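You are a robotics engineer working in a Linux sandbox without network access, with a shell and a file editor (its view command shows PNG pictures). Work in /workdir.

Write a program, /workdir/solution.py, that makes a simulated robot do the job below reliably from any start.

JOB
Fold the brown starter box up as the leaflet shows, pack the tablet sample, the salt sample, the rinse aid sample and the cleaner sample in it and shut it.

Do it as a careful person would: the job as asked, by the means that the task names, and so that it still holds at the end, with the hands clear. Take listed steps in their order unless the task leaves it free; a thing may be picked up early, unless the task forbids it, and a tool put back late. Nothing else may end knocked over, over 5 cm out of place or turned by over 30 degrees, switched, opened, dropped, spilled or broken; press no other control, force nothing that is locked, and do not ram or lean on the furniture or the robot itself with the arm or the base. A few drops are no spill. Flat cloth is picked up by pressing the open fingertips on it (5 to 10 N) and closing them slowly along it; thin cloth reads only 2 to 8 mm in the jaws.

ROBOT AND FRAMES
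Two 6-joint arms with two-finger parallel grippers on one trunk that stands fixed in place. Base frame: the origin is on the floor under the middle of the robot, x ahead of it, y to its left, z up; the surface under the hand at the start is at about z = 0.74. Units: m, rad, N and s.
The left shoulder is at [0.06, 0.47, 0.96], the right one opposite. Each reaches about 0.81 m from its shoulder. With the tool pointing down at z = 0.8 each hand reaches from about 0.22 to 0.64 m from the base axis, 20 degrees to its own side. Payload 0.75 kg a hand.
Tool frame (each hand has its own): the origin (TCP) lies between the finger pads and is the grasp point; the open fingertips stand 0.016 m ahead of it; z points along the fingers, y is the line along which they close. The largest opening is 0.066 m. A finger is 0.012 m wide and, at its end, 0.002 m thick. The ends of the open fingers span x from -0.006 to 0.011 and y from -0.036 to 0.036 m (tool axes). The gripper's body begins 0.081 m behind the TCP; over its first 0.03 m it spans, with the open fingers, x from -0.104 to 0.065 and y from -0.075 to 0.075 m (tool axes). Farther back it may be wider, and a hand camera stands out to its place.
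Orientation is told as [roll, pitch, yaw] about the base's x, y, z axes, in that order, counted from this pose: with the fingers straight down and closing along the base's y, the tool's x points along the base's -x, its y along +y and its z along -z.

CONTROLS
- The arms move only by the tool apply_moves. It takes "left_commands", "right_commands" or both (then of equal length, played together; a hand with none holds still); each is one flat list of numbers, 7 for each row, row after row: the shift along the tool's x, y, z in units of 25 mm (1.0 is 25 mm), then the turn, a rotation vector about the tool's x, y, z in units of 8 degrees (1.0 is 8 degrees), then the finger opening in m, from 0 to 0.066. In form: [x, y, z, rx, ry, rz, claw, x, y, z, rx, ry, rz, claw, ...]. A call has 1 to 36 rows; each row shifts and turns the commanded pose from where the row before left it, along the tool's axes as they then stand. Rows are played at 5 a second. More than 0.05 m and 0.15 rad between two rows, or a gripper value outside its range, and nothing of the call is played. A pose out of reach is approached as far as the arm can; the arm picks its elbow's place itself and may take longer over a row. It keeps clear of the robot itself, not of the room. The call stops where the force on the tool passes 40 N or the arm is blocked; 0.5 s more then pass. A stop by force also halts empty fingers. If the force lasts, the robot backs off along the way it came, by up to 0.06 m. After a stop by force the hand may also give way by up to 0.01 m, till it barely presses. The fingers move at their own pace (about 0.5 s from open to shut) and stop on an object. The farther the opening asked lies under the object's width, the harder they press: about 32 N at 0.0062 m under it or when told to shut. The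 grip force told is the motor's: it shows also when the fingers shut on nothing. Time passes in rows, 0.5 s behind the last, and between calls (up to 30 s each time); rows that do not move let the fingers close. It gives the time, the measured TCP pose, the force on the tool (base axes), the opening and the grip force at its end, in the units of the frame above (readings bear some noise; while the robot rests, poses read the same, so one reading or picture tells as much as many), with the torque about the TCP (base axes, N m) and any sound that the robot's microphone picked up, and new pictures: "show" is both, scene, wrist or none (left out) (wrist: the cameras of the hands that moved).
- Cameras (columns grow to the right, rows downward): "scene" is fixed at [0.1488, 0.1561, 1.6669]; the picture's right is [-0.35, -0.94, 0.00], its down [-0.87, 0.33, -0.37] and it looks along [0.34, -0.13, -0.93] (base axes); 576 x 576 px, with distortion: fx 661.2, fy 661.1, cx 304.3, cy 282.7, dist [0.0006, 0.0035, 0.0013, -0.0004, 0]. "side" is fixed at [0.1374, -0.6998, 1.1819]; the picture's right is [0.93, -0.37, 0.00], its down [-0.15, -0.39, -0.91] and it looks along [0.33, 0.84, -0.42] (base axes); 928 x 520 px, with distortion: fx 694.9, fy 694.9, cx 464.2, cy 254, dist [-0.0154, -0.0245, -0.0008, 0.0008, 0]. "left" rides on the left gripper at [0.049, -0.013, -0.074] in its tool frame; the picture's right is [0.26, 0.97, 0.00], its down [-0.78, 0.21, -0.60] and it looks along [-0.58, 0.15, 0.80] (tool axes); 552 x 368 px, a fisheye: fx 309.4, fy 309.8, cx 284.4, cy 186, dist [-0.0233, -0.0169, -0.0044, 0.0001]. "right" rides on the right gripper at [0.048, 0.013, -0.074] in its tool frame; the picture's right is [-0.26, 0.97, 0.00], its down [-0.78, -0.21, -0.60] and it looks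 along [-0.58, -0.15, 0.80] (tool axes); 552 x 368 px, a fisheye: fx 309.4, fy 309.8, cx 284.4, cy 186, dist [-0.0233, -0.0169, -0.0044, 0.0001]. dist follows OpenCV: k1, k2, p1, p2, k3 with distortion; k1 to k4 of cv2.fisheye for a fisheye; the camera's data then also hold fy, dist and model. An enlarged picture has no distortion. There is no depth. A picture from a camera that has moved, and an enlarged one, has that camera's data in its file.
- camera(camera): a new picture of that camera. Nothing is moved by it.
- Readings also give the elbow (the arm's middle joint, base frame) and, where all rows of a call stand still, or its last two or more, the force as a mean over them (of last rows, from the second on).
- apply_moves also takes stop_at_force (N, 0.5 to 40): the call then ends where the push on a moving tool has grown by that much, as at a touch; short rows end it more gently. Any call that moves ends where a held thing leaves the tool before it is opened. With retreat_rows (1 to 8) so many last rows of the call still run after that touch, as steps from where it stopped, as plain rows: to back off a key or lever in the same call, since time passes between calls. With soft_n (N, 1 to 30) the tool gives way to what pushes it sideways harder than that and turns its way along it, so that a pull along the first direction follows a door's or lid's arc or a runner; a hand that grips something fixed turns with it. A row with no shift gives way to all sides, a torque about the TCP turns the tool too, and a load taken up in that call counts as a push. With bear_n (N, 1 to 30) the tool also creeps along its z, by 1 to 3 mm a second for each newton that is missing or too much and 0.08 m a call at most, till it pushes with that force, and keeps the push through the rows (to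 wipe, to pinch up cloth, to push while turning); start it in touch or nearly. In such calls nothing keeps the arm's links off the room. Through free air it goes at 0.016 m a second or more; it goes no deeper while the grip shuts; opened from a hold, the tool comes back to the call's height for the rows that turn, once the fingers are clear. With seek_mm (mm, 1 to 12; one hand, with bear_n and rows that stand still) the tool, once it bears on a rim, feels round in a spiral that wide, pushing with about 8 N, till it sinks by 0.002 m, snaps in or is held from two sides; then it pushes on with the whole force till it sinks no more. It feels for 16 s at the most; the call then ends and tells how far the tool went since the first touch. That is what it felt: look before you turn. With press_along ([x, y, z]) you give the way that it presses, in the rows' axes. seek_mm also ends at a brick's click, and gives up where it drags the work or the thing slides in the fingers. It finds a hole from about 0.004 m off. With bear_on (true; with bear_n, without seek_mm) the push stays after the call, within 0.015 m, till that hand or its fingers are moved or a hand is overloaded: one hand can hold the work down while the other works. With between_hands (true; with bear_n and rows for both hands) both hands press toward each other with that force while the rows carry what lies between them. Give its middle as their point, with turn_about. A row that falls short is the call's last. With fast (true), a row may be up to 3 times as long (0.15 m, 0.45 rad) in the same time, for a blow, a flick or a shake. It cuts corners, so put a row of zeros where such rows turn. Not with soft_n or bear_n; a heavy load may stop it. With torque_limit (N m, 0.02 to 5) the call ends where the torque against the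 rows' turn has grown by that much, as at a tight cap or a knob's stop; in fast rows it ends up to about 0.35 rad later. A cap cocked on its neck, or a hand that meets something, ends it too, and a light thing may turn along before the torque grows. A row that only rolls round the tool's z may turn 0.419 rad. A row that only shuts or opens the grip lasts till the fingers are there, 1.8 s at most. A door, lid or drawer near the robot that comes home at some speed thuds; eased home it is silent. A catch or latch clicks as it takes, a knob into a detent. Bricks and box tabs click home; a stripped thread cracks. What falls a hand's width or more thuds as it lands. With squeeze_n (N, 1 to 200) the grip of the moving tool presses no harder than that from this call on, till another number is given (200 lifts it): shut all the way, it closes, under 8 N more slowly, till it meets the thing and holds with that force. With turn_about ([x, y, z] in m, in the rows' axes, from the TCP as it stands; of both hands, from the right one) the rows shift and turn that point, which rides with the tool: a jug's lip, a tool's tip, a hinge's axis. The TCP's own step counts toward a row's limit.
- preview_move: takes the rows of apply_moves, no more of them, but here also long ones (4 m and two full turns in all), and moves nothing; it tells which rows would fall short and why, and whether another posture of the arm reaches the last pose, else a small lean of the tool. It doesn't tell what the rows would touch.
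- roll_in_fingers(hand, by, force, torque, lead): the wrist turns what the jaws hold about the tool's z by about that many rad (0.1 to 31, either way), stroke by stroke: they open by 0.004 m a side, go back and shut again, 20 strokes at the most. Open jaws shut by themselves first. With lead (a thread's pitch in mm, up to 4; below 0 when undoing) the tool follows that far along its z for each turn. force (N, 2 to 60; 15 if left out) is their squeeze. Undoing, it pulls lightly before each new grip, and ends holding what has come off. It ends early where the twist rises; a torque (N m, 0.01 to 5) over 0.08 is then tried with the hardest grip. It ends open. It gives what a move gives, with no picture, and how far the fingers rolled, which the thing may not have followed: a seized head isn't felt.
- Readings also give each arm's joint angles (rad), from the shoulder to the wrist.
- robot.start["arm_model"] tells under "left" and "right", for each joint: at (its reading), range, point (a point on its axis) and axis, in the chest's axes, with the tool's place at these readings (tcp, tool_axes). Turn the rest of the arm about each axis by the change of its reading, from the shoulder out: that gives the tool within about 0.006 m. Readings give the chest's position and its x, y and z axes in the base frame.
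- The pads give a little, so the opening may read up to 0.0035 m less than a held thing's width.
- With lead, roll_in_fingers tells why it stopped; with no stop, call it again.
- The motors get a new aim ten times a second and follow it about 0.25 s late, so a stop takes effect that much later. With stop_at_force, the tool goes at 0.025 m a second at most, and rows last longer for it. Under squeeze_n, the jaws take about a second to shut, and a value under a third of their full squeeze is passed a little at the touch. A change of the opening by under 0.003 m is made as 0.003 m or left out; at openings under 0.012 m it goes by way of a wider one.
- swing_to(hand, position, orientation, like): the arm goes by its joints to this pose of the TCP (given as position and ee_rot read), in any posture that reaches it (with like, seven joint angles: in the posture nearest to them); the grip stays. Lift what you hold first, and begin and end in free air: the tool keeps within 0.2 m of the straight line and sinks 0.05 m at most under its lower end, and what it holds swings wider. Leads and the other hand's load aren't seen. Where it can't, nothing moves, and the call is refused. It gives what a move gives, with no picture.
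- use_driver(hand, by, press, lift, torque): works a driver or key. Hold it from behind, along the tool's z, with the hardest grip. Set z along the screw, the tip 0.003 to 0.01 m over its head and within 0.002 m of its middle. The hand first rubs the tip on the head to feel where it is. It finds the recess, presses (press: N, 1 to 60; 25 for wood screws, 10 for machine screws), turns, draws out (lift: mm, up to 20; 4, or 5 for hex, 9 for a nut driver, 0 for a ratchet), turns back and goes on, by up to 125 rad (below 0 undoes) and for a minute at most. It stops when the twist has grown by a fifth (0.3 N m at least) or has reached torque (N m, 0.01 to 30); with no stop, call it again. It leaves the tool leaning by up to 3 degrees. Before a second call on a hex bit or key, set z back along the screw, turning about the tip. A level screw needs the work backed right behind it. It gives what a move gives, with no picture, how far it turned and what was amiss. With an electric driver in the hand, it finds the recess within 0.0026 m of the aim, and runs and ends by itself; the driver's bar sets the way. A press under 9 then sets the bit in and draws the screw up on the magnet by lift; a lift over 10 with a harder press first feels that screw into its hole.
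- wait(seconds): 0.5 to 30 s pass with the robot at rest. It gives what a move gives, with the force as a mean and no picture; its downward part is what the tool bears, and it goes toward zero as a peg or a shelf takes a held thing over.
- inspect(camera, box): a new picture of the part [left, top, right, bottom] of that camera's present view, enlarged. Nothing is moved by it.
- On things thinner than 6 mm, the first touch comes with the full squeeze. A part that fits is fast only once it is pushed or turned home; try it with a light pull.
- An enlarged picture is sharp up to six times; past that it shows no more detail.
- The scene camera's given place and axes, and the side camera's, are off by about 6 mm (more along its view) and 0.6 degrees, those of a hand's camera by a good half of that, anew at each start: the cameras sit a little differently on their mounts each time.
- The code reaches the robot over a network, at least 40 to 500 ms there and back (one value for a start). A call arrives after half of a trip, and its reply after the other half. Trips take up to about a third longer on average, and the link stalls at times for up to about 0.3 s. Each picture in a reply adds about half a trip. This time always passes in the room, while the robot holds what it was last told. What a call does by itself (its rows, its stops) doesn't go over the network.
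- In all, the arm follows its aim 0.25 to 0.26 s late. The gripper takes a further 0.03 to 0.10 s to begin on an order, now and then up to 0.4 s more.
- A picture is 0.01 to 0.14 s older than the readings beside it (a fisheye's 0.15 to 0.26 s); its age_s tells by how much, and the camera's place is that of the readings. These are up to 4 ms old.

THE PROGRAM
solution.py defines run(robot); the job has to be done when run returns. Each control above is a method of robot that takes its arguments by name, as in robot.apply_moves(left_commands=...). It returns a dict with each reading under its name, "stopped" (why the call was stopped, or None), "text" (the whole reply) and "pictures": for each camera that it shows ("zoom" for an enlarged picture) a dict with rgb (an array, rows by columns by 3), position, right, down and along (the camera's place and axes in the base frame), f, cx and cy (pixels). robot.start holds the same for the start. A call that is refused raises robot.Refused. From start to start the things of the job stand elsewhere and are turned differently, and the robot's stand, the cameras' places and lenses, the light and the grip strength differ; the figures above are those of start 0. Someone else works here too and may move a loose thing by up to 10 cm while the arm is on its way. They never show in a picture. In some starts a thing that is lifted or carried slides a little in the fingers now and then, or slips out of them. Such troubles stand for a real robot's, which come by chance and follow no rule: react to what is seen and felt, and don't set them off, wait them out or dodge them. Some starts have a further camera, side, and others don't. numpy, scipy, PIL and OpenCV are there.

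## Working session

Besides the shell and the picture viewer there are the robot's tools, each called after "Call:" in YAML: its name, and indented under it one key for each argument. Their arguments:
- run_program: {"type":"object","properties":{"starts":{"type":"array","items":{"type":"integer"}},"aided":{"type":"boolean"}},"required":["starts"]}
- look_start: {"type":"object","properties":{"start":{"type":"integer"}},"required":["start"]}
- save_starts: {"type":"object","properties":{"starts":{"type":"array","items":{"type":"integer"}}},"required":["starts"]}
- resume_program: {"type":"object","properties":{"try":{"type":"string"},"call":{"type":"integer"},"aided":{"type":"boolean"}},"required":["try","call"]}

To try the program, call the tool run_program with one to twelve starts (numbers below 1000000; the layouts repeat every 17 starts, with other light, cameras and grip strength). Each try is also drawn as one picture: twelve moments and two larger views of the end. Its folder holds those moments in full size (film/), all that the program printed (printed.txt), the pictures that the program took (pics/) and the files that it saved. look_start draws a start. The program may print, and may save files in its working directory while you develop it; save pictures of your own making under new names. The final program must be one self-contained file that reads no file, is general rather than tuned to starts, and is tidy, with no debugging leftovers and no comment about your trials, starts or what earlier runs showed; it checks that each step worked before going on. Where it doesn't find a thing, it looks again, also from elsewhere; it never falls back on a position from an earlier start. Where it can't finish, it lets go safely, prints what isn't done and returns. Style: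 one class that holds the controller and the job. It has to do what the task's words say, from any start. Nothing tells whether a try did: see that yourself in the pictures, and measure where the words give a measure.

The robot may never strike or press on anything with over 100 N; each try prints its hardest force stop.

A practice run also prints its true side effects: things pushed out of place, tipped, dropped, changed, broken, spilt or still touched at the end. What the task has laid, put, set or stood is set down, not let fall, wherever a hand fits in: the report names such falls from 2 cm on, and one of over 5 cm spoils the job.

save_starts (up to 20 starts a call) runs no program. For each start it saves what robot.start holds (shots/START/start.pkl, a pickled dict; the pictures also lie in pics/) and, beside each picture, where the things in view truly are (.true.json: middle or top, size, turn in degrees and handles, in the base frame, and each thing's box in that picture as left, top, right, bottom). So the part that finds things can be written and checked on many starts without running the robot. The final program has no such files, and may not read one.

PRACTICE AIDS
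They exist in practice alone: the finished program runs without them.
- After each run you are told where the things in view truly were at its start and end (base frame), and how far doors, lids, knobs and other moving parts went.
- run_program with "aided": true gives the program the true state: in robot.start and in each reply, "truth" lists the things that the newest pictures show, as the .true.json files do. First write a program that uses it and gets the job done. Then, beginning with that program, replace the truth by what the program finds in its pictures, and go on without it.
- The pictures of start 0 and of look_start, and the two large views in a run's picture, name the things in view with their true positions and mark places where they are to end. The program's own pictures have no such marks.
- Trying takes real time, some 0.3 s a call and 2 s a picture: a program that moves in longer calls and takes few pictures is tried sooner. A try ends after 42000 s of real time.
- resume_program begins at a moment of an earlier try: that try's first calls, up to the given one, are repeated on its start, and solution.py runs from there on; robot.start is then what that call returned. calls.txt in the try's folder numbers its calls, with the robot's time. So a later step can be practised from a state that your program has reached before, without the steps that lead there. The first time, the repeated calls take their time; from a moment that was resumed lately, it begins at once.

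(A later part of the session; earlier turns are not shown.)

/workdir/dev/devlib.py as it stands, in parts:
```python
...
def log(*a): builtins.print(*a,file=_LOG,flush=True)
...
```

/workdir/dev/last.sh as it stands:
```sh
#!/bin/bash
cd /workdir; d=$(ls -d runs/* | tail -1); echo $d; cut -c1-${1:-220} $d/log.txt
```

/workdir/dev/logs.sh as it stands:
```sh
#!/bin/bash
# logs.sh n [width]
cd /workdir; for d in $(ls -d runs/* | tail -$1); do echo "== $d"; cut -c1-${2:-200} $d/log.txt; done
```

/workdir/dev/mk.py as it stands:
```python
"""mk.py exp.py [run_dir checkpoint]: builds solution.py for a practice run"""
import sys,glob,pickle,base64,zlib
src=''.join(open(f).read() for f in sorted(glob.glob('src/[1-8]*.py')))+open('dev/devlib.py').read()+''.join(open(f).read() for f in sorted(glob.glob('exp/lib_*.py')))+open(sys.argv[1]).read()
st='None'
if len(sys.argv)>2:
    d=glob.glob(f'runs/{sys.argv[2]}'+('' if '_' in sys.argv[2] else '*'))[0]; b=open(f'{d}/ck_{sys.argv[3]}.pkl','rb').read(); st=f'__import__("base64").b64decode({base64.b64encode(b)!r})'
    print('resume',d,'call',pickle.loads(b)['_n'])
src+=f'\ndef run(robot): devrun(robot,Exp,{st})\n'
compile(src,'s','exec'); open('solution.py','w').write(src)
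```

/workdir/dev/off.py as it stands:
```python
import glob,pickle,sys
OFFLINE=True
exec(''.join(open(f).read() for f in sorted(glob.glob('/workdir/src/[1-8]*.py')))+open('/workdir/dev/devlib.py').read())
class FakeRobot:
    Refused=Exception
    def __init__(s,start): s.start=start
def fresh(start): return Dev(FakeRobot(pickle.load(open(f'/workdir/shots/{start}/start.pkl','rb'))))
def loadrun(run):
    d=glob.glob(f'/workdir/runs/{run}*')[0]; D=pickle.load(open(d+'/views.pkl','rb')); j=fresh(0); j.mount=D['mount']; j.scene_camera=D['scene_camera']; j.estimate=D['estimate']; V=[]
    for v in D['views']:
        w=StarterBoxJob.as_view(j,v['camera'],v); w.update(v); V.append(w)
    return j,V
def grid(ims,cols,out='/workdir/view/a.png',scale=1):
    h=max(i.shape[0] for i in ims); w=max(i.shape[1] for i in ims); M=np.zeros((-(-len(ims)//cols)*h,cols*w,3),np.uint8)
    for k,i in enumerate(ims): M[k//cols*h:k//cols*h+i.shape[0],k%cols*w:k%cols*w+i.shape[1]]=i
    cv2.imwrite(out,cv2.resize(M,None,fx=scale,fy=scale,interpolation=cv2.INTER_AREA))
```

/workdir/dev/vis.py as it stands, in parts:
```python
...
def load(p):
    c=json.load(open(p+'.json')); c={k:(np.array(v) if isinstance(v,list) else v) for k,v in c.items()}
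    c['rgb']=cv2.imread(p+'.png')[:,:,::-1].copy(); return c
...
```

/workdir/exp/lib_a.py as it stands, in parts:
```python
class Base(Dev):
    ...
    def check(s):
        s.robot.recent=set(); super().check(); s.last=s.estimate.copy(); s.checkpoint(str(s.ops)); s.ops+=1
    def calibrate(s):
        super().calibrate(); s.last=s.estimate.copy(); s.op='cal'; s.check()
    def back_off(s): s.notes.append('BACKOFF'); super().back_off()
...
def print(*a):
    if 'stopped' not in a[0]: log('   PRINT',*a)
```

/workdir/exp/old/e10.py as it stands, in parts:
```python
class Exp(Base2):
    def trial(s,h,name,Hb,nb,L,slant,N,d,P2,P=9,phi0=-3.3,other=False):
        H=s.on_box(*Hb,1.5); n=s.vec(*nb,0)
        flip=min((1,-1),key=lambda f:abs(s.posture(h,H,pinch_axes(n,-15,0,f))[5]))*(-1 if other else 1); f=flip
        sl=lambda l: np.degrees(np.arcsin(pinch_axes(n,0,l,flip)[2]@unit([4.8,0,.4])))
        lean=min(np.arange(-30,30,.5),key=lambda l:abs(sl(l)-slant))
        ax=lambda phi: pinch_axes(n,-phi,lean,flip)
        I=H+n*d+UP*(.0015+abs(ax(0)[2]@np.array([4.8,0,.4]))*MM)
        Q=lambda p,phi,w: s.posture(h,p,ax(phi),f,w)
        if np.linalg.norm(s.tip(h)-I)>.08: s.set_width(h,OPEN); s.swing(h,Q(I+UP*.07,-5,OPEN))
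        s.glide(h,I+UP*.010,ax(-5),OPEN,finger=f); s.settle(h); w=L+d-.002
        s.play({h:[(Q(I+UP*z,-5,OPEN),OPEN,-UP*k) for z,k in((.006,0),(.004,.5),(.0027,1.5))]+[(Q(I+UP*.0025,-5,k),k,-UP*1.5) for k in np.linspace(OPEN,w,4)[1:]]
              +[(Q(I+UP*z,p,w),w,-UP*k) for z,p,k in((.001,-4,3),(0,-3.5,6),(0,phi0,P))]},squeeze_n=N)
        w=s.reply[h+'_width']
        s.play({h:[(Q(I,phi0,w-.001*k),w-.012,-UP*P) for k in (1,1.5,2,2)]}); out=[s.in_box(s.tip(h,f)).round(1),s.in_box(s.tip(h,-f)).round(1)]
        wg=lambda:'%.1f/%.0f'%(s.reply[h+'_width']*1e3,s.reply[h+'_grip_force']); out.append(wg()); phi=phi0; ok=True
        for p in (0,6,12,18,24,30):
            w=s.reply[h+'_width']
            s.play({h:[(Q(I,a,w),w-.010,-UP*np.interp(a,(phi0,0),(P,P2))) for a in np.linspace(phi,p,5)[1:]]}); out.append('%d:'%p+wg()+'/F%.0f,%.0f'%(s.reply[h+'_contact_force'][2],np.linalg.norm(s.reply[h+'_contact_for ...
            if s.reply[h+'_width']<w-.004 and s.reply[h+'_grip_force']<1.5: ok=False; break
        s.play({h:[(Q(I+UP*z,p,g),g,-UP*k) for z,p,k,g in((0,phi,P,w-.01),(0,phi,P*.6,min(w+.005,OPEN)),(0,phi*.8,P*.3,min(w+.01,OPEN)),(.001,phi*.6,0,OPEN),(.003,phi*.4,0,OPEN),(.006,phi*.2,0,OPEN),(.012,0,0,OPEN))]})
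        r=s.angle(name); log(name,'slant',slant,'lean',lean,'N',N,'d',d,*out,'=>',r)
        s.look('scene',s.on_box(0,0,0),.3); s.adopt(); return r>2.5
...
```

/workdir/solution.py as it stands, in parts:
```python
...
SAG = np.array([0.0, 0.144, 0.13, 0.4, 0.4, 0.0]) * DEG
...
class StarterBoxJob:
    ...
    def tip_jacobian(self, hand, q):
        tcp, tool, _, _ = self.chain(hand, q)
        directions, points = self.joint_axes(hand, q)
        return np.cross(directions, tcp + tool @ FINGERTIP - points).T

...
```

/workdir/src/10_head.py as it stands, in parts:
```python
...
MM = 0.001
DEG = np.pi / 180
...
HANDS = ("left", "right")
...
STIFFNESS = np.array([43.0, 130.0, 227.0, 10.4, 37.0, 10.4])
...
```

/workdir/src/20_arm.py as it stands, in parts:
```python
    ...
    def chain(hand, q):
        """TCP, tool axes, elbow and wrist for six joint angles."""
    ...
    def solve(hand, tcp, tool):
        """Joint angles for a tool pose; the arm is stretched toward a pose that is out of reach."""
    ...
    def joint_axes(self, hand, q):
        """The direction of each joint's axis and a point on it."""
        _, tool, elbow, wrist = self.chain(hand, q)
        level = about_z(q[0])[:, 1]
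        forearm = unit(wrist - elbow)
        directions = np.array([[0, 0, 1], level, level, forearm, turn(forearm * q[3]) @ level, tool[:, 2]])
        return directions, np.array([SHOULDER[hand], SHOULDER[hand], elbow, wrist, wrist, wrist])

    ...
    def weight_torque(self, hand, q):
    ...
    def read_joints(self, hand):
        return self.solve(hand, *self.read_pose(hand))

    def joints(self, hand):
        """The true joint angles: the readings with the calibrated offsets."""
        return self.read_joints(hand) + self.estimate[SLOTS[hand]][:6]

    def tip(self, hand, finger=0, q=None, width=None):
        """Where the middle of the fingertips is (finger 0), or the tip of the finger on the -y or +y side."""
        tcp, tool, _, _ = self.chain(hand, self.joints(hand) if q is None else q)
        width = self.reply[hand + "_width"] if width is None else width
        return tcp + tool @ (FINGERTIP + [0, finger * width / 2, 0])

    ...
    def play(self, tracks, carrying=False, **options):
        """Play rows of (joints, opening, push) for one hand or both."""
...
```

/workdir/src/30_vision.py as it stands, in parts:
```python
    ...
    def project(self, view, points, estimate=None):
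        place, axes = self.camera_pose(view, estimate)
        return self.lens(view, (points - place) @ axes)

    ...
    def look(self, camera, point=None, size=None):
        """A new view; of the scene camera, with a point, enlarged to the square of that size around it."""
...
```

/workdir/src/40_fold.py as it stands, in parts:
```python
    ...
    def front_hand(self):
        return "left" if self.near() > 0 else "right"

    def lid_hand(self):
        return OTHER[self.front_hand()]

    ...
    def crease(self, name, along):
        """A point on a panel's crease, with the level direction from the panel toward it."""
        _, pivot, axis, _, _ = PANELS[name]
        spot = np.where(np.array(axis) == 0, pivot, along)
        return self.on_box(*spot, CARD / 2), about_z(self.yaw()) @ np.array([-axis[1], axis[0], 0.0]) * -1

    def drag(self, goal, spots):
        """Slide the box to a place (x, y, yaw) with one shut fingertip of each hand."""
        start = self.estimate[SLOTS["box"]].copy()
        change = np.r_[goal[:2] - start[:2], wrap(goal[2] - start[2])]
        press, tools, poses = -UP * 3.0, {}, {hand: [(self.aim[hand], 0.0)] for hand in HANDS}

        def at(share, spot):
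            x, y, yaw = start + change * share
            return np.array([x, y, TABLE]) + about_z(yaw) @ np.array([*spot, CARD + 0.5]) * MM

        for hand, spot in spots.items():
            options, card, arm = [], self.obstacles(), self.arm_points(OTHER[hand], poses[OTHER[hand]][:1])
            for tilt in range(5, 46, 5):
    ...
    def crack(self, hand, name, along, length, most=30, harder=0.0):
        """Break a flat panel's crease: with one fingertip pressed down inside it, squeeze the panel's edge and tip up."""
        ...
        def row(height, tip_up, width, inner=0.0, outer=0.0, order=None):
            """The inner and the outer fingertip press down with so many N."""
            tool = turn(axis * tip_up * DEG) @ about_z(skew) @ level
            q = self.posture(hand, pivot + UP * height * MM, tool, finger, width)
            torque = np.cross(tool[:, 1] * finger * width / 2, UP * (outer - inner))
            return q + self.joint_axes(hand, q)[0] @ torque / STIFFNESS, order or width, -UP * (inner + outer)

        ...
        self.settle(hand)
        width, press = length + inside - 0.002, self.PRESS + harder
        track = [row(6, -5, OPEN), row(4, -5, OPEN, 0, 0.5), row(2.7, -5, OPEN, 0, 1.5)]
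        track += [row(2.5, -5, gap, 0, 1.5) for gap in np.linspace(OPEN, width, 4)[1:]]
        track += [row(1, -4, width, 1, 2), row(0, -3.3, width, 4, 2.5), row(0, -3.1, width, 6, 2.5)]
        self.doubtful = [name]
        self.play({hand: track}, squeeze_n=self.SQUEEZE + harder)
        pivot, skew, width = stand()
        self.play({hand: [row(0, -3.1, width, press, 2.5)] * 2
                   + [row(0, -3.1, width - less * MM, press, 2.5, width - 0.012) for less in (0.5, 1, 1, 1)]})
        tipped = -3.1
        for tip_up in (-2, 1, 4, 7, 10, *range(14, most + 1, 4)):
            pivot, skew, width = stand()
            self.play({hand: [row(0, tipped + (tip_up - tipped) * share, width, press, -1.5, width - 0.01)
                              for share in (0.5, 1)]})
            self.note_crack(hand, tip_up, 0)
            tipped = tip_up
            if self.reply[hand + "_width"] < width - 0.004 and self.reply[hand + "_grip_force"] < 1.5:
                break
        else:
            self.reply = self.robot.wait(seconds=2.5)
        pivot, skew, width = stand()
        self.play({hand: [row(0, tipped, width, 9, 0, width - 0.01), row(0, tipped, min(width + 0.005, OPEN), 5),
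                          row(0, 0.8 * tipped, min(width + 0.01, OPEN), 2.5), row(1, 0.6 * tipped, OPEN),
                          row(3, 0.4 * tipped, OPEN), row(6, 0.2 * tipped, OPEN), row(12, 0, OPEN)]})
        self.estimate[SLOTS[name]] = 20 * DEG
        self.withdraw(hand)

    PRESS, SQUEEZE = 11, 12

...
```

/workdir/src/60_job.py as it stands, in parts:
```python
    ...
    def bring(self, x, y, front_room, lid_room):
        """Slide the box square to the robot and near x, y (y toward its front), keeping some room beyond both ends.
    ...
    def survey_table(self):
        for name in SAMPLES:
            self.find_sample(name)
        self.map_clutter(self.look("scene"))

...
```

```bash
cd /workdir; dev/last.sh 300 | tr -s ' ' | sed 's/\. / /g; s/\.\]/]/g; s/left//; s/right//' | tr '\n' ';'; cat > dev/t5.py <<'E'
import glob
exec(open('/workdir/dev/off.py').read())
j=fresh(3); D=pickle.load(open(sorted(glob.glob('/workdir/runs/*/D.pkl'))[-1],'rb'))
for sg in (1,-1):
  X=[];Y=[];G=[]
  for h,c,q,qq,F,T in D:
    d,P=j.joint_axes(h,q); J=np.hstack([np.cross(d,j.chain(h,q)[0]-P),d]); Y.append(-J@np.r_[F,sg*np.array(T)]); X.append(c-q); G.append(j.weight_torque(h,q))
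  X,Y,G=map(np.array,(X,Y,G)); print()
  for i in range(6):
    A=np.c_[X[:,i],G[:,i] if 0<i<5 else X[:,i]*0]; k=np.linalg.lstsq(A,Y[:,i],rcond=None)[0]; print(sg,i,k,'res',np.std(A@k-Y[:,i]).round(2),'sd',Y[:,i].std().round(2))
E
python3 dev/t5.py
```

```text
runs/068_start3; 0 [-2 3 4] z5.7; 1 [-2 5 3] z3.0; 2 [ 2 -3 5] z2.6; 4 [-4 6 9] z2.2; 6 [-4 6 14] z2.1; 8 [-1 3 18] z2.1; 6 [-4 6 15] z2.1; 4 [-4 6 7] z2.1; 2 [0 0 6] z2.1; 0 [-3 3 3] z2.1; 0 [-5 10 7] z5.9; 1 [-4 6 8] z5.6; 2 [-6 12 12] z5.4; 4 [-4 7 14] z5.3; 6 [-3 6 17] z5.4; 8 [-4 6 23] z5.3; 6 [-3 6 20] z5.4; 4 [-5 10 15] z5.4; 2 [-1 -0 9] z5.4; 0 [ 2 -1 4] z5.6; 0 [-6 -6 12] z5.1; 1 [-5 -6 14] z5.1; 2 [-5 -5 14] z5.0; 4 [ -6 -10 19] z4.9; 6 [-5 -7 22] z4.9; 8 [-6 -6 26] z4.7; 6 [-6 -7 23] z4.8; 4 [-5 -5 20] z5.0; 2 [-4 -8 14] z5.2; 0 [-3 -3 9] z5.3; 0 [ 1 -1 6] z3.4; 1 [-4 -5 6] z3.3; 2 [2 3 8] z3.2; 4 [-3 -3 12] z3.1; 6 [-2 -3 17] z3.0; 8 [-4 -4 20] z3.0; 6 [-1 -1 15] z3.1; 4 [ 0 -1 15] z3.0; 2 [ 1 1 12] z3.0; 0 [ 0 -1 7] z3.0;
1 0 [100.42   0.  ] res 0.46 sd 0.51
1 1 [218.53   0.43] res 1.12 sd 3.73
1 2 [240.96   0.51] res 1.0 sd 2.05
1 3 [26.3   0.34] res 0.23 sd 0.29
1 4 [83.66  0.82] res 0.71 sd 0.85
1 5 [1.2 0. ] res 0.07 sd 0.07

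-1 0 [123.01   0.  ] res 0.48 sd 0.55
-1 1 [221.26   0.43] res 1.23 sd 3.8
-1 2 [241.78   0.51] res 1.24 sd 2.18
-1 3 [18.83  0.41] res 0.24 sd 0.28
-1 4 [48.99  0.97] res 0.92 sd 0.98
-1 5 [-1.2  0. ] res 0.07 sd 0.07
```

```bash
cd /workdir; cat > dev/t5.py <<'E'
import glob
exec(open('/workdir/dev/off.py').read())
j=fresh(3); D=pickle.load(open(sorted(glob.glob('/workdir/runs/*/D.pkl'))[-1],'rb'))
L=open(sorted(glob.glob('/workdir/runs/*/D.pkl'))[-1][:-5]+'log.txt').read().split('\n')
rows=[]
for l in L:
    if not l.strip(): continue
    F=np.array([float(x) for x in l[l.index('[')+1:l.index(']')].split()])
    k=next(i for i,d in enumerate(D) if i>(rows[-1] if rows else -1) and np.abs(np.round(d[4])-F).max()<.1); rows.append(k)
for c in range(4):
    R=[D[i] for i in rows[c*10:c*10+10]]; h=R[0][0]; J=j.tip_jacobian(h,R[4][3]); print(h,'Jz',J[2].round(2))
    for P,r in zip((0,1,2,4,6,8,6,4,2,0),R): print(P,'err',np.degrees(r[1]-r[2]+SAG*j.weight_torque(h,r[2])).round(2),'moved',np.degrees(r[2]-R[1][2]).round(2))
    if c==1: break
E
python3 dev/t5.py | tr -s ' '; grep -n -o "STIFFNESS = .*" runs/0{09,12,15,20,25,30,40}_start3/solution.py
```

```text
left Jz [-0. -0.52 -0.27 0. -0.04 0. ]
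0 err [-0.09 0.98 -0.13 -0.04 -0.22 -0.02] moved [ 0.01 -0.33 0.03 -0. 0.3 0.01]
1 err [-0.08 0.88 -0.04 -0.04 0.14 -0.01] moved [0. 0. 0. 0. 0. 0.]
2 err [-0.09 1.09 -0.04 -0.04 0.28 -0.01] moved [ 0. 0.01 0.07 -0. -0.08 0. ]
4 err [-0.07 1.47 0.18 -0.04 0.39 0.01] moved [-0.02 0.1 -0.01 0. -0.09 -0.02]
6 err [-0.04 1.88 0.44 -0.14 0.32 0.1 ] moved [-0.04 0.15 -0.13 0.1 0.09 -0.11]
8 err [-0.05 2.33 0.6 -0.14 0.41 0.09] moved [-0.03 0.16 -0.15 0.1 0.1 -0.1 ]
6 err [-0.05 1.87 0.46 -0.14 0.31 0.09] moved [-0.03 0.16 -0.15 0.1 0.1 -0.1 ]
4 err [-0.07 1.36 0.43 -0.04 0.02 -0.05] moved [-0.02 0.21 -0.26 0. 0.28 0.04]
2 err [-0.06 0.89 0.32 -0.04 -0.1 -0.04] moved [-0.02 0.22 -0.29 0. 0.3 0.03]
0 err [-0.06 0.43 0.18 -0.04 -0.21 -0.04] moved [-0.02 0.22 -0.29 0. 0.3 0.03]
left Jz [-0. -0.6 -0.34 0.06 -0.01 -0. ]
0 err [-0.06 1.19 -0.27 0.62 -0.38 -0.79] moved [-0.06 -0.1 0.04 -0.39 0.3 0.56]
1 err [-0.12 1.35 -0.15 -0.12 -0.06 -0.23] moved [0. 0. 0. 0. 0. 0.]
2 err [-0.16 1.52 0.2 0.16 -0.14 -0.8 ] moved [ 0.04 0.1 -0.26 -0.63 0.09 0.57]
4 err [-0.13 2. 0.35 -0.95 -0.13 0.26] moved [ 0.02 0.14 -0.25 -0.22 0.1 -0.5 ]
6 err [-0.24 2.57 0.64 -0.75 -0.02 -0.4 ] moved [ 0.12 0.11 -0.37 -1.11 0.02 0.17]
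8 err [-0.26 3.08 0.83 -1.43 -0.01 -0. ] moved [ 0.14 0.13 -0.39 -1.13 0.03 -0.23]
6 err [-0.23 2.52 0.76 -0.65 -0.14 -0.08] moved [ 0.11 0.16 -0.49 -1.21 0.14 -0.16]
4 err [-0.17 1.95 0.7 0.1 -0.38 -0.41] moved [ 0.05 0.2 -0.59 -1.27 0.36 0.18]
2 err [-0.13 1.37 0.51 0.31 -0.37 -0.28] moved [ 0.01 0.25 -0.58 -0.78 0.32 0.04]
0 err [-0.17 0.8 0.25 -0.01 0.17 -0.13] moved [ 0.05 0.29 -0.48 0.24 -0.25 -0.1 ]
runs/009_start3/solution.py:23:STIFFNESS = np.array([43.0, 130.0, 227.0, 10.4, 37.0, 10.4])
runs/012_start3/solution.py:24:STIFFNESS = np.array([43.0, 130.0, 227.0, 10.4, 37.0, 10.4])
runs/015_start3/solution.py:24:STIFFNESS = np.array([43.0, 130.0, 227.0, 10.4, 37.0, 10.4])
runs/020_start3/solution.py:24:STIFFNESS = np.array([43.0, 130.0, 227.0, 10.4, 37.0, 10.4])
runs/025_start3/solution.py:24:STIFFNESS = np.array([43.0, 130.0, 227.0, 10.4, 37.0, 10.4])
runs/030_start3/solution.py:31:STIFFNESS = np.array([43.0, 130.0, 227.0, 10.4, 37.0, 10.4])
runs/040_start3/solution.py:31:STIFFNESS = np.array([43.0, 130.0, 227.0, 10.4, 37.0, 10.4])
```

```bash
cd /workdir; sed -i 's/STIFFNESS = np.array(\[43.0, 130.0,/STIFFNESS = np.array([43.0, 250.0,/' src/10_head.py
sed -i 's/PRESS, SQUEEZE = 11, 12/PRESS, SQUEEZE = 14, 11/; s/press, tools, poses = -UP \* 3.0/press, tools, poses = -UP * 5.0/' src/40_fold.py
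cat > exp/a.py <<'E'
class Exp(Base):
    def note_crack(s,h,a,P):
        q=s.read_joints(h); tau=(s.solve(h,*s.sent[h])-q+SAG*s.weight_torque(h,q))*STIFFNESS
        s.notes.append('%.0f/%.0f/%.0f/%.0f'%(s.reply[h+'_width']*1e3,s.reply[h+'_grip_force'],np.linalg.norm(s.reply[h+'_contact_force']),tau[5]*100))
    def main(s):
        if not s.ops: s.calibrate(); s.survey_table()
        near, far = ("+", "-")[::s.near()]; F,B=s.front_hand(),s.lid_hand()
        for i,(x,hand,name,along,L,most) in enumerate(((.35,F,'side'+far,-35,.045,30),(.35,B,'wing'+far,196,.0375,30),(.385,B,'flap',0,.0365,30),(.395,F,'side'+near,-35,.045,30),(.395,F,'inner',0,.042,38),(.4,B,'wing'+near,196,.0375,30))):
            if s.bring(x,.03,.19,.32): s.check()
            try: s.crack(hand,name,along,L,most)
            except Setback: s.back_off()
            s.check()
E
python3 dev/mk.py exp/a.py 057_start3 2
```

```text
resume runs/057_start3 call 99
```

Call:
resume_program:
  try: "runs/057_start3"
  call: 99
  aided: true

```text
start 3: the program ran to its end; ended at 430 s after 189 calls; force stops 0; side effects: none; picture: runs/069_start3/film.png
truly, at the start (base frame, m): brown starter box middle [0.395, -0.025, 0.741], turned 179.0 degrees; tablet sample middle [0.606, -0.083, 0.749], turned 175.0 degrees; brown starter box inside top [0.395, -0.026, 0.743], turned 179.0 degrees; salt sample middle [0.604, 0.042, 0.749], turned -166.0 degrees; rinse aid sample middle [0.677, -0.167, 0.749], turned -104.0 degrees; cleaner sample middle [0.595, -0.258, 0.749], turned 136.0 degrees; brown starter box front wall middle [0.396, 0.07, 0.741], turned to -0.0 degrees (shut 90.0, open 0.0); brown starter box wall top middle [0.396, 0.096, 0.741], turned to -0.0 degrees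 (shut 90.0, open 0.0); brown starter box right front ear middle [0.282, 0.074, 0.741], turned to -0.0 degrees (shut 90.0, open 0.0); brown starter box lid middle [0.392, -0.208, 0.741], turned to -0.0 degrees (shut 90.0, open 0.0); brown starter box inner wall middle [0.397, 0.121, 0.741], turned to 0.0 degrees (shut 90.0, open 0.0); brown starter box right side middle [0.28, -0.023, 0.741], turned to 0.0 degrees (shut 90.0, open 0.0); brown starter box lid flap middle [0.391, -0.292, 0.741], turned to 0.0 degrees (shut 90.0, open 0.0); brown starter box right lid wing middle [0.288, -0.209, 0.741], turned to 0.0 degrees (shut 90.0, open 0.0); brown starter box back wall middle [0.393, -0.119, 0.741], turned to -0.0 degrees (shut 90.0, open 0.0); brass hose adapter middle [0.358, 0.212, 0.759], turned -90.0 degrees
truly, at the end (base frame, m): brown starter box middle [0.402, 0.0, 0.742], turned 180.0 degrees; tablet sample middle [0.606, -0.083, 0.749], turned 175.0 degrees; brown starter box inside top [0.402, -0.002, 0.743], turned 180.0 degrees; salt sample middle [0.604, 0.042, 0.749], turned -166.0 degrees; rinse aid sample middle [0.677, -0.167, 0.749], turned -104.0 degrees; cleaner sample middle [0.595, -0.258, 0.749], turned 136.0 degrees; green flow restrictor middle [0.353, 0.33, 0.746], turned -90.0 degrees; inlet valve body middle [0.452, 0.44, 0.765], turned -90.0 degrees; yellow strainer middle [0.348, 0.275, 0.75], turned -90.0 degrees; orange coil middle [0.446, 0.311, 0.755], turned -95.0 degrees; bamboo tray middle [0.423, -0.563, 0.751], turned -90.0 degrees; steel plunger middle [0.433, 0.588, 0.765], turned -90.0 degrees; brown starter box lid flap middle [0.4, -0.268, 0.742], turned to 0.1 degrees (shut 90.0, open 0.0); brass hose adapter middle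 [0.358, 0.212, 0.759], turned -90.0 degrees; plunger block middle [0.433, 0.61, 0.748], turned -90.0 degrees; brown starter box right lid wing middle [0.297, -0.186, 0.746], turned to 14.0 degrees (shut 90.0, open 0.0)
truly, parts that move: brown starter box front wall turns from 90 (shut) to 0 (open) degrees: -0 at the start, -0.1 to -0 on the way, -0 at the end; brown starter box wall top turns from 90 (shut) to 0 (open) degrees: -0 at the start, -0 to 22.1 on the way, 5.6 at the end; brown starter box right front ear turns from 90 (shut) to 0 (open) degrees: -0 at the start, -0 to -0 on the way, 0 at the end; brown starter box lid turns from 90 (shut) to 0 (open) degrees: -0 at the start, -0 to -0 on the way, 0 at the end; brown starter box inner wall turns from 90 (shut) to 0 (open) degrees: 0 at the start, 0 to 17.6 on the way, 2.5 at the end; brown starter box right side turns from 90 (shut) to 0 (open) degrees: 0 at the start, 0 to 14.3 on the way, 0.2 at the end; brown starter box lid flap turns from 90 (shut) to 0 (open) degrees: 0 at the start, 0 to 13.6 on the way, 0.1 at the end; brown starter box right lid wing turns from 90 (shut) to 0 (open) degrees: 0 at the start, 0 to 35.9 on the way, 14 at the end
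```

```bash
cd /workdir; dev/last.sh | tr -s ' '
```

```text
runs/069_start3
 2 c123 t176 crack side- | 56/9/20/21 56/9/18/19 56/9/19/6 56/10/17/13 46/0/9/2 => @344,4,-179 d[-5, -1, 1]
 3 c145 t207 crack wing- | 50/9/13/20 42/6/8/7 32/0/12/9 => @339,10,178 d[-5, 6, -3]
 4 c161 t241 drag | => @382,1,180 d[-3, -1, 0]
 5 c187 t277 crack flap | 52/9/16/-4 52/9/19/7 52/9/19/11 52/10/17/12 41/0/14/-6 => @383,6,179 d[1, 5, -1]
 6 c204 t311 drag | => @395,2,180 
 7 c231 t348 crack side+ | 54/9/19/-15 54/10/18/-10 54/9/18/2 54/10/18/3 54/9/21/11 44/0/15/-6 => @398,1,179 d[3, -1, -1]
 8 c262 t390 crack inner | 55/10/17/11 55/10/18/2 55/9/19/-1 55/10/19/-3 54/8/20/-14 54/9/21/-20 54/9/21/-19 53/10/24/-26 53/9/24/-25 53/10/26/-21 52/10/29/-18 42/0/24/-1 => top6 inner2 @398,-2,179 d[0, -3, 0]
 9 c288 t430 crack wing+ | 48/8/20/7 48/8/21/2 48/9/20/6 47/10/20/4 47/9/21/-7 47/9/22/-19 46/9/22/-13 46/10/24/-18 45/9/26/-19 36/0/18/4 => wing+14 @402,0,180 d[4, 2, 1]
```

```bash
cd /workdir; python3 - <<'E'
s=open('exp/a.py').read()
s=s.replace("            try: s.crack(","            s.PRESS,s.SQUEEZE=20,(16,22)[s.near()<0]\n            try: s.crack(")
open('exp/a.py','w').write(s)
E
python3 dev/mk.py exp/a.py
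```

```text
(no output)
```

Call:
run_program:
  starts: [3,5]
  aided: true

```text
start 3: the program ran to its end; ended at 364 s after 256 calls; force stops 1, the hardest at 40 N; side effects: none; picture: runs/070_start3/film.png
truly, at the start (base frame, m): brown starter box middle [0.395, -0.025, 0.741], turned 179.0 degrees; tablet sample middle [0.606, -0.083, 0.749], turned 175.0 degrees; brown starter box inside top [0.395, -0.026, 0.743], turned 179.0 degrees; salt sample middle [0.604, 0.042, 0.749], turned -166.0 degrees; rinse aid sample middle [0.677, -0.167, 0.749], turned -104.0 degrees; cleaner sample middle [0.595, -0.258, 0.749], turned 136.0 degrees; brown starter box front wall middle [0.396, 0.07, 0.741], turned to -0.0 degrees (shut 90.0, open 0.0); brown starter box wall top middle [0.396, 0.096, 0.741], turned to -0.0 degrees (shut 90.0, open 0.0); brown starter box right front ear middle [0.282, 0.074, 0.741], turned to -0.0 degrees (shut 90.0, open 0.0); brown starter box lid middle [0.392, -0.208, 0.741], turned to -0.0 degrees (shut 90.0, open 0.0); brown starter box inner wall middle [0.397, 0.121, 0.741], turned to 0.0 degrees (shut 90.0, open 0.0); brown starter box right side middle [0.28, -0.023, 0.741], turned to 0.0 degrees (shut 90.0, open 0.0); brown starter box lid flap middle [0.391, -0.292, 0.741], turned to 0.0 degrees (shut 90.0, open 0.0); brown starter box right lid wing middle [0.288, -0.209, 0.741], turned to 0.0 degrees (shut 90.0, open 0.0); brown starter box back wall middle [0.393, -0.119, 0.741], turned to -0.0 degrees (shut 90.0, open 0.0); brass hose adapter middle [0.358, 0.212, 0.759], turned -90.0 degrees
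truly, at the end (base frame, m): brown starter box middle [0.395, 0.004, 0.742], turned -179.0 degrees; tablet sample middle [0.606, -0.083, 0.749], turned 175.0 degrees; brown starter box inside top [0.395, 0.002, 0.743], turned -179.0 degrees; salt sample middle [0.604, 0.042, 0.749], turned -166.0 degrees; rinse aid sample middle [0.677, -0.167, 0.749], turned -104.0 degrees; cleaner sample middle [0.595, -0.258, 0.749], turned 136.0 degrees; green flow restrictor middle [0.353, 0.33, 0.746], turned -90.0 degrees; inlet valve body middle [0.452, 0.44, 0.765], turned -90.0 degrees; yellow strainer middle [0.348, 0.275, 0.75], turned -90.0 degrees; orange coil middle [0.446, 0.311, 0.755], turned -95.0 degrees; bamboo tray middle [0.423, -0.563, 0.751], turned -90.0 degrees; brown starter box lid flap middle [0.397, -0.264, 0.742], turned to 0.1 degrees (shut 90.0, open 0.0); brass hose adapter middle [0.358, 0.212, 0.759], turned -90.0 degrees; plunger block middle [0.433, 0.61, 0.748], turned -90.0 degrees; blue coil middle [0.446, 0.229, 0.755], turned -83.0 degrees; brown starter box right lid wing middle [0.293, -0.183, 0.745], turned to 12.4 degrees (shut 90.0, open 0.0)
truly, parts that move: brown starter box front wall turns from 90 (shut) to 0 (open) degrees: -0 at the start, -0.1 to -0 on the way, -0 at the end; brown starter box wall top turns from 90 (shut) to 0 (open) degrees: -0 at the start, -0 to 10.3 on the way, 0.3 at the end; brown starter box right front ear turns from 90 (shut) to 0 (open) degrees: -0 at the start, -0 to -0 on the way, 0 at the end; brown starter box lid turns from 90 (shut) to 0 (open) degrees: -0 at the start, -0 to 0.1 on the way, -0 at the end; brown starter box inner wall turns from 90 (shut) to 0 (open) degrees: 0 at the start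, 0 to 25.8 on the way, 7.7 at the end; brown starter box right side turns from 90 (shut) to 0 (open) degrees: 0 at the start, 0 to 13.9 on the way, 0.1 at the end; brown starter box lid flap turns from 90 (shut) to 0 (open) degrees: 0 at the start, 0 to 13 on the way, 0.1 at the end; brown starter box right lid wing turns from 90 (shut) to 0 (open) degrees: 0 at the start, 0 to 32.2 on the way, 12.4 at the end

start 5: the program ran to its end; ended at 382 s after 248 calls; force stops 0; side effects: none; picture: runs/070_start5/film.png
truly, at the start (base frame, m): brown starter box middle [0.378, -0.123, 0.741], turned -1.0 degrees; tablet sample middle [0.614, 0.151, 0.749], turned -50.0 degrees; brown starter box inside top [0.378, -0.122, 0.743], turned -1.0 degrees; salt sample middle [0.561, 0.038, 0.749], turned -157.0 degrees; rinse aid sample middle [0.602, -0.102, 0.749], turned -140.0 degrees; cleaner sample middle [0.658, -0.312, 0.749], turned -125.0 degrees; brown starter box inner wall middle [0.376, -0.269, 0.741], turned to 0.0 degrees (shut 90.0, open 0.0); brown starter box wall top middle [0.376, -0.244, 0.741], turned to -0.0 degrees (shut 90.0, open 0.0); brown starter box front wall middle [0.377, -0.218, 0.741], turned to -0.0 degrees (shut 90.0, open 0.0); brown starter box right front ear middle [0.491, -0.221, 0.741], turned to -0.0 degrees (shut 90.0, open 0.0); brown starter box left lid wing middle [0.276, 0.064, 0.741], turned to 0.0 degrees (shut 90.0, open 0.0); brown starter box left front ear middle [0.263, -0.219, 0.741], turned to -0.0 degrees (shut 90.0, open 0.0); brown starter box lid middle [0.38, 0.06, 0.741], turned to 0.0 degrees (shut 90.0, open 0.0); brown starter box left back ear middle [0.265, -0.029, 0.741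], turned to 0.0 degrees (shut 90.0, open 0.0); brown starter box right side middle [0.492, -0.125, 0.741], turned to 0.0 degrees (shut 90.0, open 0.0); brown starter box lid flap middle [0.38, 0.144, 0.741], turned to 0.0 degrees (shut 90.0, open 0.0)
truly, at the end (base frame, m): brown starter box middle [0.398, -0.126, 0.742], turned 1.0 degrees; tablet sample middle [0.614, 0.151, 0.749], turned -50.0 degrees; brown starter box inside top [0.398, -0.124, 0.743], turned 1.0 degrees; salt sample middle [0.563, 0.037, 0.749], turned -156.0 degrees; rinse aid sample middle [0.602, -0.102, 0.749], turned -140.0 degrees; cleaner sample middle [0.658, -0.312, 0.749], turned -125.0 degrees; green flow restrictor middle [0.353, 0.33, 0.746], turned -90.0 degrees; inlet valve body middle [0.452, 0.44, 0.765], turned -90.0 degrees; yellow strainer middle [0.348, 0.275, 0.75], turned -90.0 degrees; orange coil middle [0.446, 0.311, 0.755], turned -95.0 degrees; bamboo tray middle [0.423, -0.563, 0.751], turned -90.0 degrees; steel plunger middle [0.433, 0.588, 0.765], turned -90.0 degrees; brown starter box inner wall middle [0.4, -0.271, 0.742], turned to 0.3 degrees (shut 90.0, open 0.0); brown starter box left front ear middle [0.285, -0.224, 0.743], turned to 0.0 degrees (shut 90.0, open 0.0); brass hose adapter middle [0.358, 0.212, 0.759], turned -90.0 degrees; brown starter box wall top middle [0.399, -0.246, 0.742], turned to -0.0 degrees (shut 90.0, open 0.0)
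truly, parts that move: brown starter box inner wall turns from 90 (shut) to 0 (open) degrees: 0 at the start, 0 to 14.2 on the way, 0.3 at the end; brown starter box wall top turns from 90 (shut) to 0 (open) degrees: -0 at the start, -0.1 to 1.6 on the way, -0 at the end; brown starter box front wall turns from 90 (shut) to 0 (open) degrees: -0 at the start, -0.1 to 0.3 on the way, -0 at the end; brown starter box right front ear turns from 90 (shut) to 0 (open) degrees: -0 at the start, -0 to 0.2 on the way, 0.2 at the end; brown starter box left lid wing turns from 90 (shut) to 0 (open) degrees: 0 at the start, 0 to 11.3 on the way, 0.1 at the end; brown starter box left front ear turns from 90 (shut) to 0 (open) degrees: -0 at the start, -0 to -0 on the way, 0 at the end; brown starter box lid turns from 90 (shut) to 0 (open) degrees: 0 at the start, 0 to 0.1 on the way, -0 at the end; brown starter box left back ear turns from 90 (shut) to 0 (open) degrees: 0 at the start, 0 to 0.1 on the way, 0.1 at the end
```

```bash
cd /workdir; dev/logs.sh 2 240 | grep -v -e ' drag' -e ' cal ' | tr -s ' '
```

```text
== runs/070_start3
 2 c108 t152 crack side- | 48/2/21/25 39/0/22/22 => @359,-3,-179 d[-3, 1, 1]
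 3 c129 t183 crack wing- | 51/13/20/28 49/15/19/29 48/14/19/44 40/0/19/23 => @356,-1,180 d[-3, 2, -1]
 5 c171 t249 crack flap | 50/14/22/-15 50/14/22/-9 50/16/20/3 49/13/24/9 39/0/20/-10 => @384,5,180 d[2, 5, 0]
 6 c196 t284 crack side+ | 57/16/22/-20 54/16/20/-15 54/15/23/-1 54/15/22/12 54/14/23/8 43/0/20/-5 => @387,5,179 d[3, 0, -1]
 STOP call 214 stopped in row 2 (left hand): the force on the tool passed its limit at 40 
 7 c227 t323 crack inner | 49/16/24/13 49/16/23/1 49/16/23/-3 48/15/24/-8 48/15/26/-18 48/14/28/-29 48/14/28/-35 46/16/30/-27 46/15/34/-40 46/15/35/-41 45/14/39/-36 BACKOFF => inner8 @389,0,180 d[2, -5, 1]
 8 c256 t364 crack wing+ | 50/16/25/13 50/15/26/4 50/14/26/6 49/14/24/2 49/16/27/-6 48/16/28/-20 45/16/29/-7 44/14/32/-29 39/11/33/-3 29/0/30/1 => wing+12 @395,4,-179 d[6, 4, 1]
== runs/070_start5
 2 c107 t163 crack side+ | 40/0/18/20 => @353,-120,-2 d[-7, 4, -2]
 3 c127 t194 crack wing+ | 36/6/20/20 25/0/22/5 => @349,-120,0 d[-4, 0, 2]
 5 c174 t270 crack flap | 51/18/29/17 51/18/28/13 51/20/30/4 51/18/31/1 50/18/28/-3 39/0/29/2 => flap5 @385,-135,0 d[2, -11, -1]
 6 c200 t309 crack side- | 54/19/31/20 54/19/28/12 54/17/31/8 54/17/29/2 54/19/32/-7 53/18/30/-16 41/0/30/-0 => side-4 @395,-133,2 d[10, 2, 2]
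 7 c223 t344 crack inner | 52/19/24/-28 46/14/26/-13 38/8/26/-10 38/20/26/9 38/19/27/21 38/19/28/27 28/0/22/2 => @395,-127,2 d[0, 6, 0]
 8 c248 t382 crack wing- | 35/4/26/-4 34/19/23/-7 34/19/25/2 34/18/25/11 34/19/26/21 23/0/25/11 => @398,-126,1 d[3, 1, -1]
```

```bash
cd /workdir; python3 - <<'E'
p='src/40_fold.py'; s=open(p).read()
s=s.replace("""        self.play({hand: [row(0, -3.1, width, press, 2.5)] * 2
                   + [row(0, -3.1, width - less * MM, press, 2.5, width - 0.012) for less in (0.5, 1, 1, 1)]})""","""        order = width - 0.014
        self.play({hand: [row(0, -3.1, width, press, 2.5, self.width[hand])] * 2
                   + [row(0, -3.1, width - less * MM, press, 2.5, order) for less in (0.5, 1, 1, 1)]})""")
s=s.replace("press, -1.5, width - 0.01)","press, -1.5, order)").replace("row(0, tipped, width, 9, 0, width - 0.01)","row(0, tipped, width, 9, 0, order)")
open(p,'w').write(s)
s=open('exp/a.py').read()
s=s.replace("            s.PRESS,s.SQUEEZE=20,(16,22)[s.near()<0]\n","").replace("'%.0f/%.0f/%.0f/%.0f'%(s.reply[h+'_width']*1e3,s.reply[h+'_grip_force'],np.linalg.norm(s.reply[h+'_contact_force']),tau[5]*100)","'%.1f/%.0f'%(s.reply[h+'_width']*1e3,s.reply[h+'_grip_force'])")
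open('exp/a.py','w').write(s)
E
python3 dev/mk.py exp/a.py 057_start3 2
```

```text
resume runs/057_start3 call 99
```

Call:
resume_program:
  try: "runs/057_start3"
  call: 99
  aided: true

```text
start 3: the program ran to its end; ended at 477 s after 220 calls; force stops 0; side effects: none; picture: runs/071_start3/film.png
truly, at the start (base frame, m): brown starter box middle [0.395, -0.025, 0.741], turned 179.0 degrees; tablet sample middle [0.606, -0.083, 0.749], turned 175.0 degrees; brown starter box inside top [0.395, -0.026, 0.743], turned 179.0 degrees; salt sample middle [0.604, 0.042, 0.749], turned -166.0 degrees; rinse aid sample middle [0.677, -0.167, 0.749], turned -104.0 degrees; cleaner sample middle [0.595, -0.258, 0.749], turned 136.0 degrees; brown starter box front wall middle [0.396, 0.07, 0.741], turned to -0.0 degrees (shut 90.0, open 0.0); brown starter box wall top middle [0.396, 0.096, 0.741], turned to -0.0 degrees (shut 90.0, open 0.0); brown starter box right front ear middle [0.282, 0.074, 0.741], turned to -0.0 degrees (shut 90.0, open 0.0); brown starter box lid middle [0.392, -0.208, 0.741], turned to -0.0 degrees (shut 90.0, open 0.0); brown starter box inner wall middle [0.397, 0.121, 0.741], turned to 0.0 degrees (shut 90.0, open 0.0); brown starter box right side middle [0.28, -0.023, 0.741], turned to 0.0 degrees (shut 90.0, open 0.0); brown starter box lid flap middle [0.391, -0.292, 0.741], turned to 0.0 degrees (shut 90.0, open 0.0); brown starter box right lid wing middle [0.288, -0.209, 0.741], turned to 0.0 degrees (shut 90.0, open 0.0); brown starter box back wall middle [0.393, -0.119, 0.741], turned to -0.0 degrees (shut 90.0, open 0.0); brass hose adapter middle [0.358, 0.212, 0.759], turned -90.0 degrees
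truly, at the end (base frame, m): brown starter box middle [0.398, 0.002, 0.742], turned 180.0 degrees; tablet sample middle [0.606, -0.083, 0.749], turned 175.0 degrees; brown starter box inside top [0.398, 0.0, 0.743], turned 180.0 degrees; salt sample middle [0.604, 0.042, 0.749], turned -166.0 degrees; rinse aid sample middle [0.677, -0.167, 0.749], turned -104.0 degrees; cleaner sample middle [0.595, -0.258, 0.749], turned 136.0 degrees; green flow restrictor middle [0.353, 0.33, 0.746], turned -90.0 degrees; inlet valve body middle [0.452, 0.44, 0.765], turned -90.0 degrees; yellow strainer middle [0.348, 0.275, 0.75], turned -90.0 degrees; orange coil middle [0.446, 0.311, 0.755], turned -95.0 degrees; bamboo tray middle [0.423, -0.563, 0.751], turned -90.0 degrees; steel plunger middle [0.433, 0.588, 0.765], turned -90.0 degrees; brown starter box lid flap middle [0.397, -0.266, 0.742], turned to 0.1 degrees (shut 90.0, open 0.0); brass hose adapter middle [0.358, 0.212, 0.759], turned -90.0 degrees; plunger block middle [0.433, 0.61, 0.748], turned -90.0 degrees; brown starter box right lid wing middle [0.294, -0.183, 0.747], turned to 18.0 degrees (shut 90.0, open 0.0)
truly, parts that move: brown starter box front wall turns from 90 (shut) to 0 (open) degrees: -0 at the start, -0.1 to -0 on the way, -0 at the end; brown starter box wall top turns from 90 (shut) to 0 (open) degrees: -0 at the start, -0 to 13.9 on the way, 0.8 at the end; brown starter box right front ear turns from 90 (shut) to 0 (open) degrees: -0 at the start, -0 to -0 on the way, 0 at the end; brown starter box lid turns from 90 (shut) to 0 (open) degrees: -0 at the start, -0 to -0 on the way, 0 at the end; brown starter box inner wall turns from 90 (shut) to 0 (open) degrees: 0 at the start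, -0.1 to 27.7 on the way, 9.5 at the end; brown starter box right side turns from 90 (shut) to 0 (open) degrees: 0 at the start, 0 to 12.9 on the way, 0 at the end; brown starter box lid flap turns from 90 (shut) to 0 (open) degrees: 0 at the start, 0 to 13.8 on the way, 0.1 at the end; brown starter box right lid wing turns from 90 (shut) to 0 (open) degrees: 0 at the start, 0 to 39.7 on the way, 18 at the end
```

```bash
cd /workdir; dev/last.sh | tr -s ' '
```

```text
runs/071_start3
 2 c131 t184 crack side- | 51.3/9 49.2/9 46.0/10 43.0/0 42.6/0 42.6/0 42.3/0 42.3/0 42.1/0 42.3/0 => @337,7,-177 d[-12, 2, 3]
 3 c149 t215 drag | => @350,-1,-179 d[0, -3, 1]
 4 c173 t250 crack wing- | 50.6/10 50.4/9 50.1/10 49.9/9 40.3/0 => @347,2,-180 d[-3, 3, -1]
 5 c191 t286 drag | => @382,0,-180 d[-3, -2, 0]
 6 c214 t319 crack flap | 52.4/10 52.4/9 52.2/10 51.7/9 38.4/0 => @383,4,180 d[1, 4, 0]
 7 c230 t352 drag | => @394,1,180 
 8 c257 t389 crack side+ | 51.5/10 51.3/9 51.3/8 51.1/9 50.8/9 44.2/0 => 
 9 c289 t432 crack inner | 49.2/9 49.0/9 49.0/8 48.1/10 47.8/9 47.6/10 47.6/9 47.1/10 47.1/9 46.9/10 46.7/10 46.5/8 => inner10 
10 c319 t477 crack wing+ | 48.8/9 48.5/10 48.3/9 48.1/9 47.8/9 47.6/9 46.9/9 46.5/10 45.8/9 42.1/8 => wing+18 @398,2,180 d[4, 1, 1]
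```

```bash
cd /workdir; sed -i 's/for tip_up in (-2, 1, 4, 7, 10, \*range(14, most + 1, 4)):/for tip_up in self.STEPS or (-2, 1, 4, 7, 10, *range(14, most + 1, 4)):/; s/    PRESS, SQUEEZE = 14, 11/    PRESS, SQUEEZE, STEPS = 14, 11, None/' src/40_fold.py; cp exp/a.py exp/six.py
cat > exp/a.py <<'E'
class Exp(Base):
    def note_crack(s,h,t,P):
        if t<4: return
        inward=s.crease('flap',0)[1]; f=1 if s.chain(h,s.joints(h))[1][:,1]@inward>0 else -1
        v=dict(s.wp,camera=h,joints={h:s.read_joints(h) for h in HANDS}); u,w=s.project(v,s.tip(h,-f)); s.robot.inspect(camera=h,box=[int(u-42),int(w-28),int(u+42),int(w+28)])
        a=s.robot.T['flap']['now']; d=s.tip(h,-f)-s.tip(h,f)
        log('%.1f a%.1f phi%.1f w%.1f g%.1f ov%.2f'%(t,a,np.degrees(np.arcsin(d[2]/np.linalg.norm(d))),s.reply[h+'_width']*1e3,s.reply[h+'_grip_force'],36.5*np.sin(a*DEG)-d[2]*1e3),s.robot.T['lid']['now'],s.robot.T['back']['now'],end=';') if 0 else s.notes.append('a%.1f/%.1f/w%.1f/g%.0f/ov%.1f'%(a,np.degrees(np.arcsin(d[2]/np.linalg.norm(d))),s.reply[h+'_width']*1e3,s.reply[h+'_grip_force'],36.5*np.sin(a*DEG)-d[2]*1e3))
    def main(s):
        s.wp={k:v for k,v in s.look('right').items() if k not in('brown','light')}
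        s.STEPS=(-2,1,4,*np.arange(5,13,.4))
        s.crack('right','flap',0,.0365,14); s.check()
E
python3 dev/mk.py exp/a.py 057_start3 2
```

```text
resume runs/057_start3 call 99
```

Call:
resume_program:
  try: "runs/057_start3"
  call: 99
  aided: true

```text
start 3: the program ran to its end; ended at 182 s after 42 calls; force stops 0; side effects: none; picture: runs/072_start3/film.png
truly, at the start (base frame, m): brown starter box middle [0.395, -0.025, 0.741], turned 179.0 degrees; tablet sample middle [0.606, -0.083, 0.749], turned 175.0 degrees; brown starter box inside top [0.395, -0.026, 0.743], turned 179.0 degrees; salt sample middle [0.604, 0.042, 0.749], turned -166.0 degrees; rinse aid sample middle [0.677, -0.167, 0.749], turned -104.0 degrees; cleaner sample middle [0.595, -0.258, 0.749], turned 136.0 degrees; brown starter box front wall middle [0.396, 0.07, 0.741], turned to -0.0 degrees (shut 90.0, open 0.0); brown starter box wall top middle [0.396, 0.096, 0.741], turned to -0.0 degrees (shut 90.0, open 0.0); brown starter box right front ear middle [0.282, 0.074, 0.741], turned to -0.0 degrees (shut 90.0, open 0.0); brown starter box lid middle [0.392, -0.208, 0.741], turned to -0.0 degrees (shut 90.0, open 0.0); brown starter box inner wall middle [0.397, 0.121, 0.741], turned to 0.0 degrees (shut 90.0, open 0.0); brown starter box right side middle [0.28, -0.023, 0.741], turned to 0.0 degrees (shut 90.0, open 0.0); brown starter box lid flap middle [0.391, -0.292, 0.741], turned to 0.0 degrees (shut 90.0, open 0.0); brown starter box right lid wing middle [0.288, -0.209, 0.741], turned to 0.0 degrees (shut 90.0, open 0.0); brown starter box back wall middle [0.393, -0.119, 0.741], turned to -0.0 degrees (shut 90.0, open 0.0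); brass hose adapter middle [0.358, 0.212, 0.759], turned -90.0 degrees
truly, at the end (base frame, m): brown starter box middle [0.349, 0.006, 0.742], turned -180.0 degrees; tablet sample middle [0.606, -0.083, 0.749], turned 175.0 degrees; brown starter box inside top [0.349, 0.005, 0.743], turned -180.0 degrees; salt sample middle [0.604, 0.042, 0.749], turned -166.0 degrees; rinse aid sample middle [0.677, -0.167, 0.749], turned -104.0 degrees; cleaner sample middle [0.595, -0.258, 0.749], turned 136.0 degrees; green flow restrictor middle [0.353, 0.33, 0.746], turned -90.0 degrees; inlet valve body middle [0.452, 0.44, 0.765], turned -90.0 degrees; yellow strainer middle [0.348, 0.275, 0.75], turned -90.0 degrees; brown starter box lid flap middle [0.349, -0.261, 0.742], turned to 0.0 degrees (shut 90.0, open 0.0); orange coil middle [0.446, 0.311, 0.755], turned -95.0 degrees; bamboo tray middle [0.423, -0.563, 0.751], turned -90.0 degrees; steel plunger middle [0.433, 0.588, 0.765], turned -90.0 degrees; brass hose adapter middle [0.358, 0.212, 0.759], turned -90.0 degrees; plunger block middle [0.433, 0.61, 0.748], turned -90.0 degrees; blue coil middle [0.446, 0.229, 0.755], turned -83.0 degrees
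truly, parts that move: brown starter box front wall turns from 90 (shut) to 0 (open) degrees: -0 at the start, -0 to -0 on the way, -0 at the end; brown starter box wall top turns from 90 (shut) to 0 (open) degrees: -0 at the start, -0 to -0 on the way, -0 at the end; brown starter box right front ear turns from 90 (shut) to 0 (open) degrees: -0 at the start, -0 to -0 on the way, -0 at the end; brown starter box lid turns from 90 (shut) to 0 (open) degrees: -0 at the start, -0 to -0 on the way, 0 at the end; brown starter box inner wall turns from 90 (shut) to 0 (open) degrees: 0 at the start, 0 to 0 on the way, 0 at the end; brown starter box right side turns from 90 (shut) to 0 (open) degrees: 0 at the start, 0 to 0 on the way, 0 at the end; brown starter box lid flap turns from 90 (shut) to 0 (open) degrees: 0 at the start, 0 to 13.5 on the way, 0 at the end; brown starter box right lid wing turns from 90 (shut) to 0 (open) degrees: 0 at the start, 0 to 0.1 on the way, 0.1 at the end
```

```bash
cd /workdir; dev/last.sh 900 | tr -s ' '
```

```text
runs/072_start3
 2 c141 t182 crack flap | a10.2/4.2/w52.2/g10/ov2.6 a11.7/5.3/w52.2/g9/ov2.6 a11.7/5.4/w52.2/g9/ov2.5 a12.7/6.1/w52.0/g10/ov2.5 a13.0/6.2/w52.0/g10/ov2.6 a13.3/6.6/w52.0/g9/ov2.5 a13.5/7.0/w52.0/g9/ov2.2 a13.5/7.2/w51.7/g9/ov2.0 a0.0/7.7/w40.7/g1/ov-5.5 => 
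```

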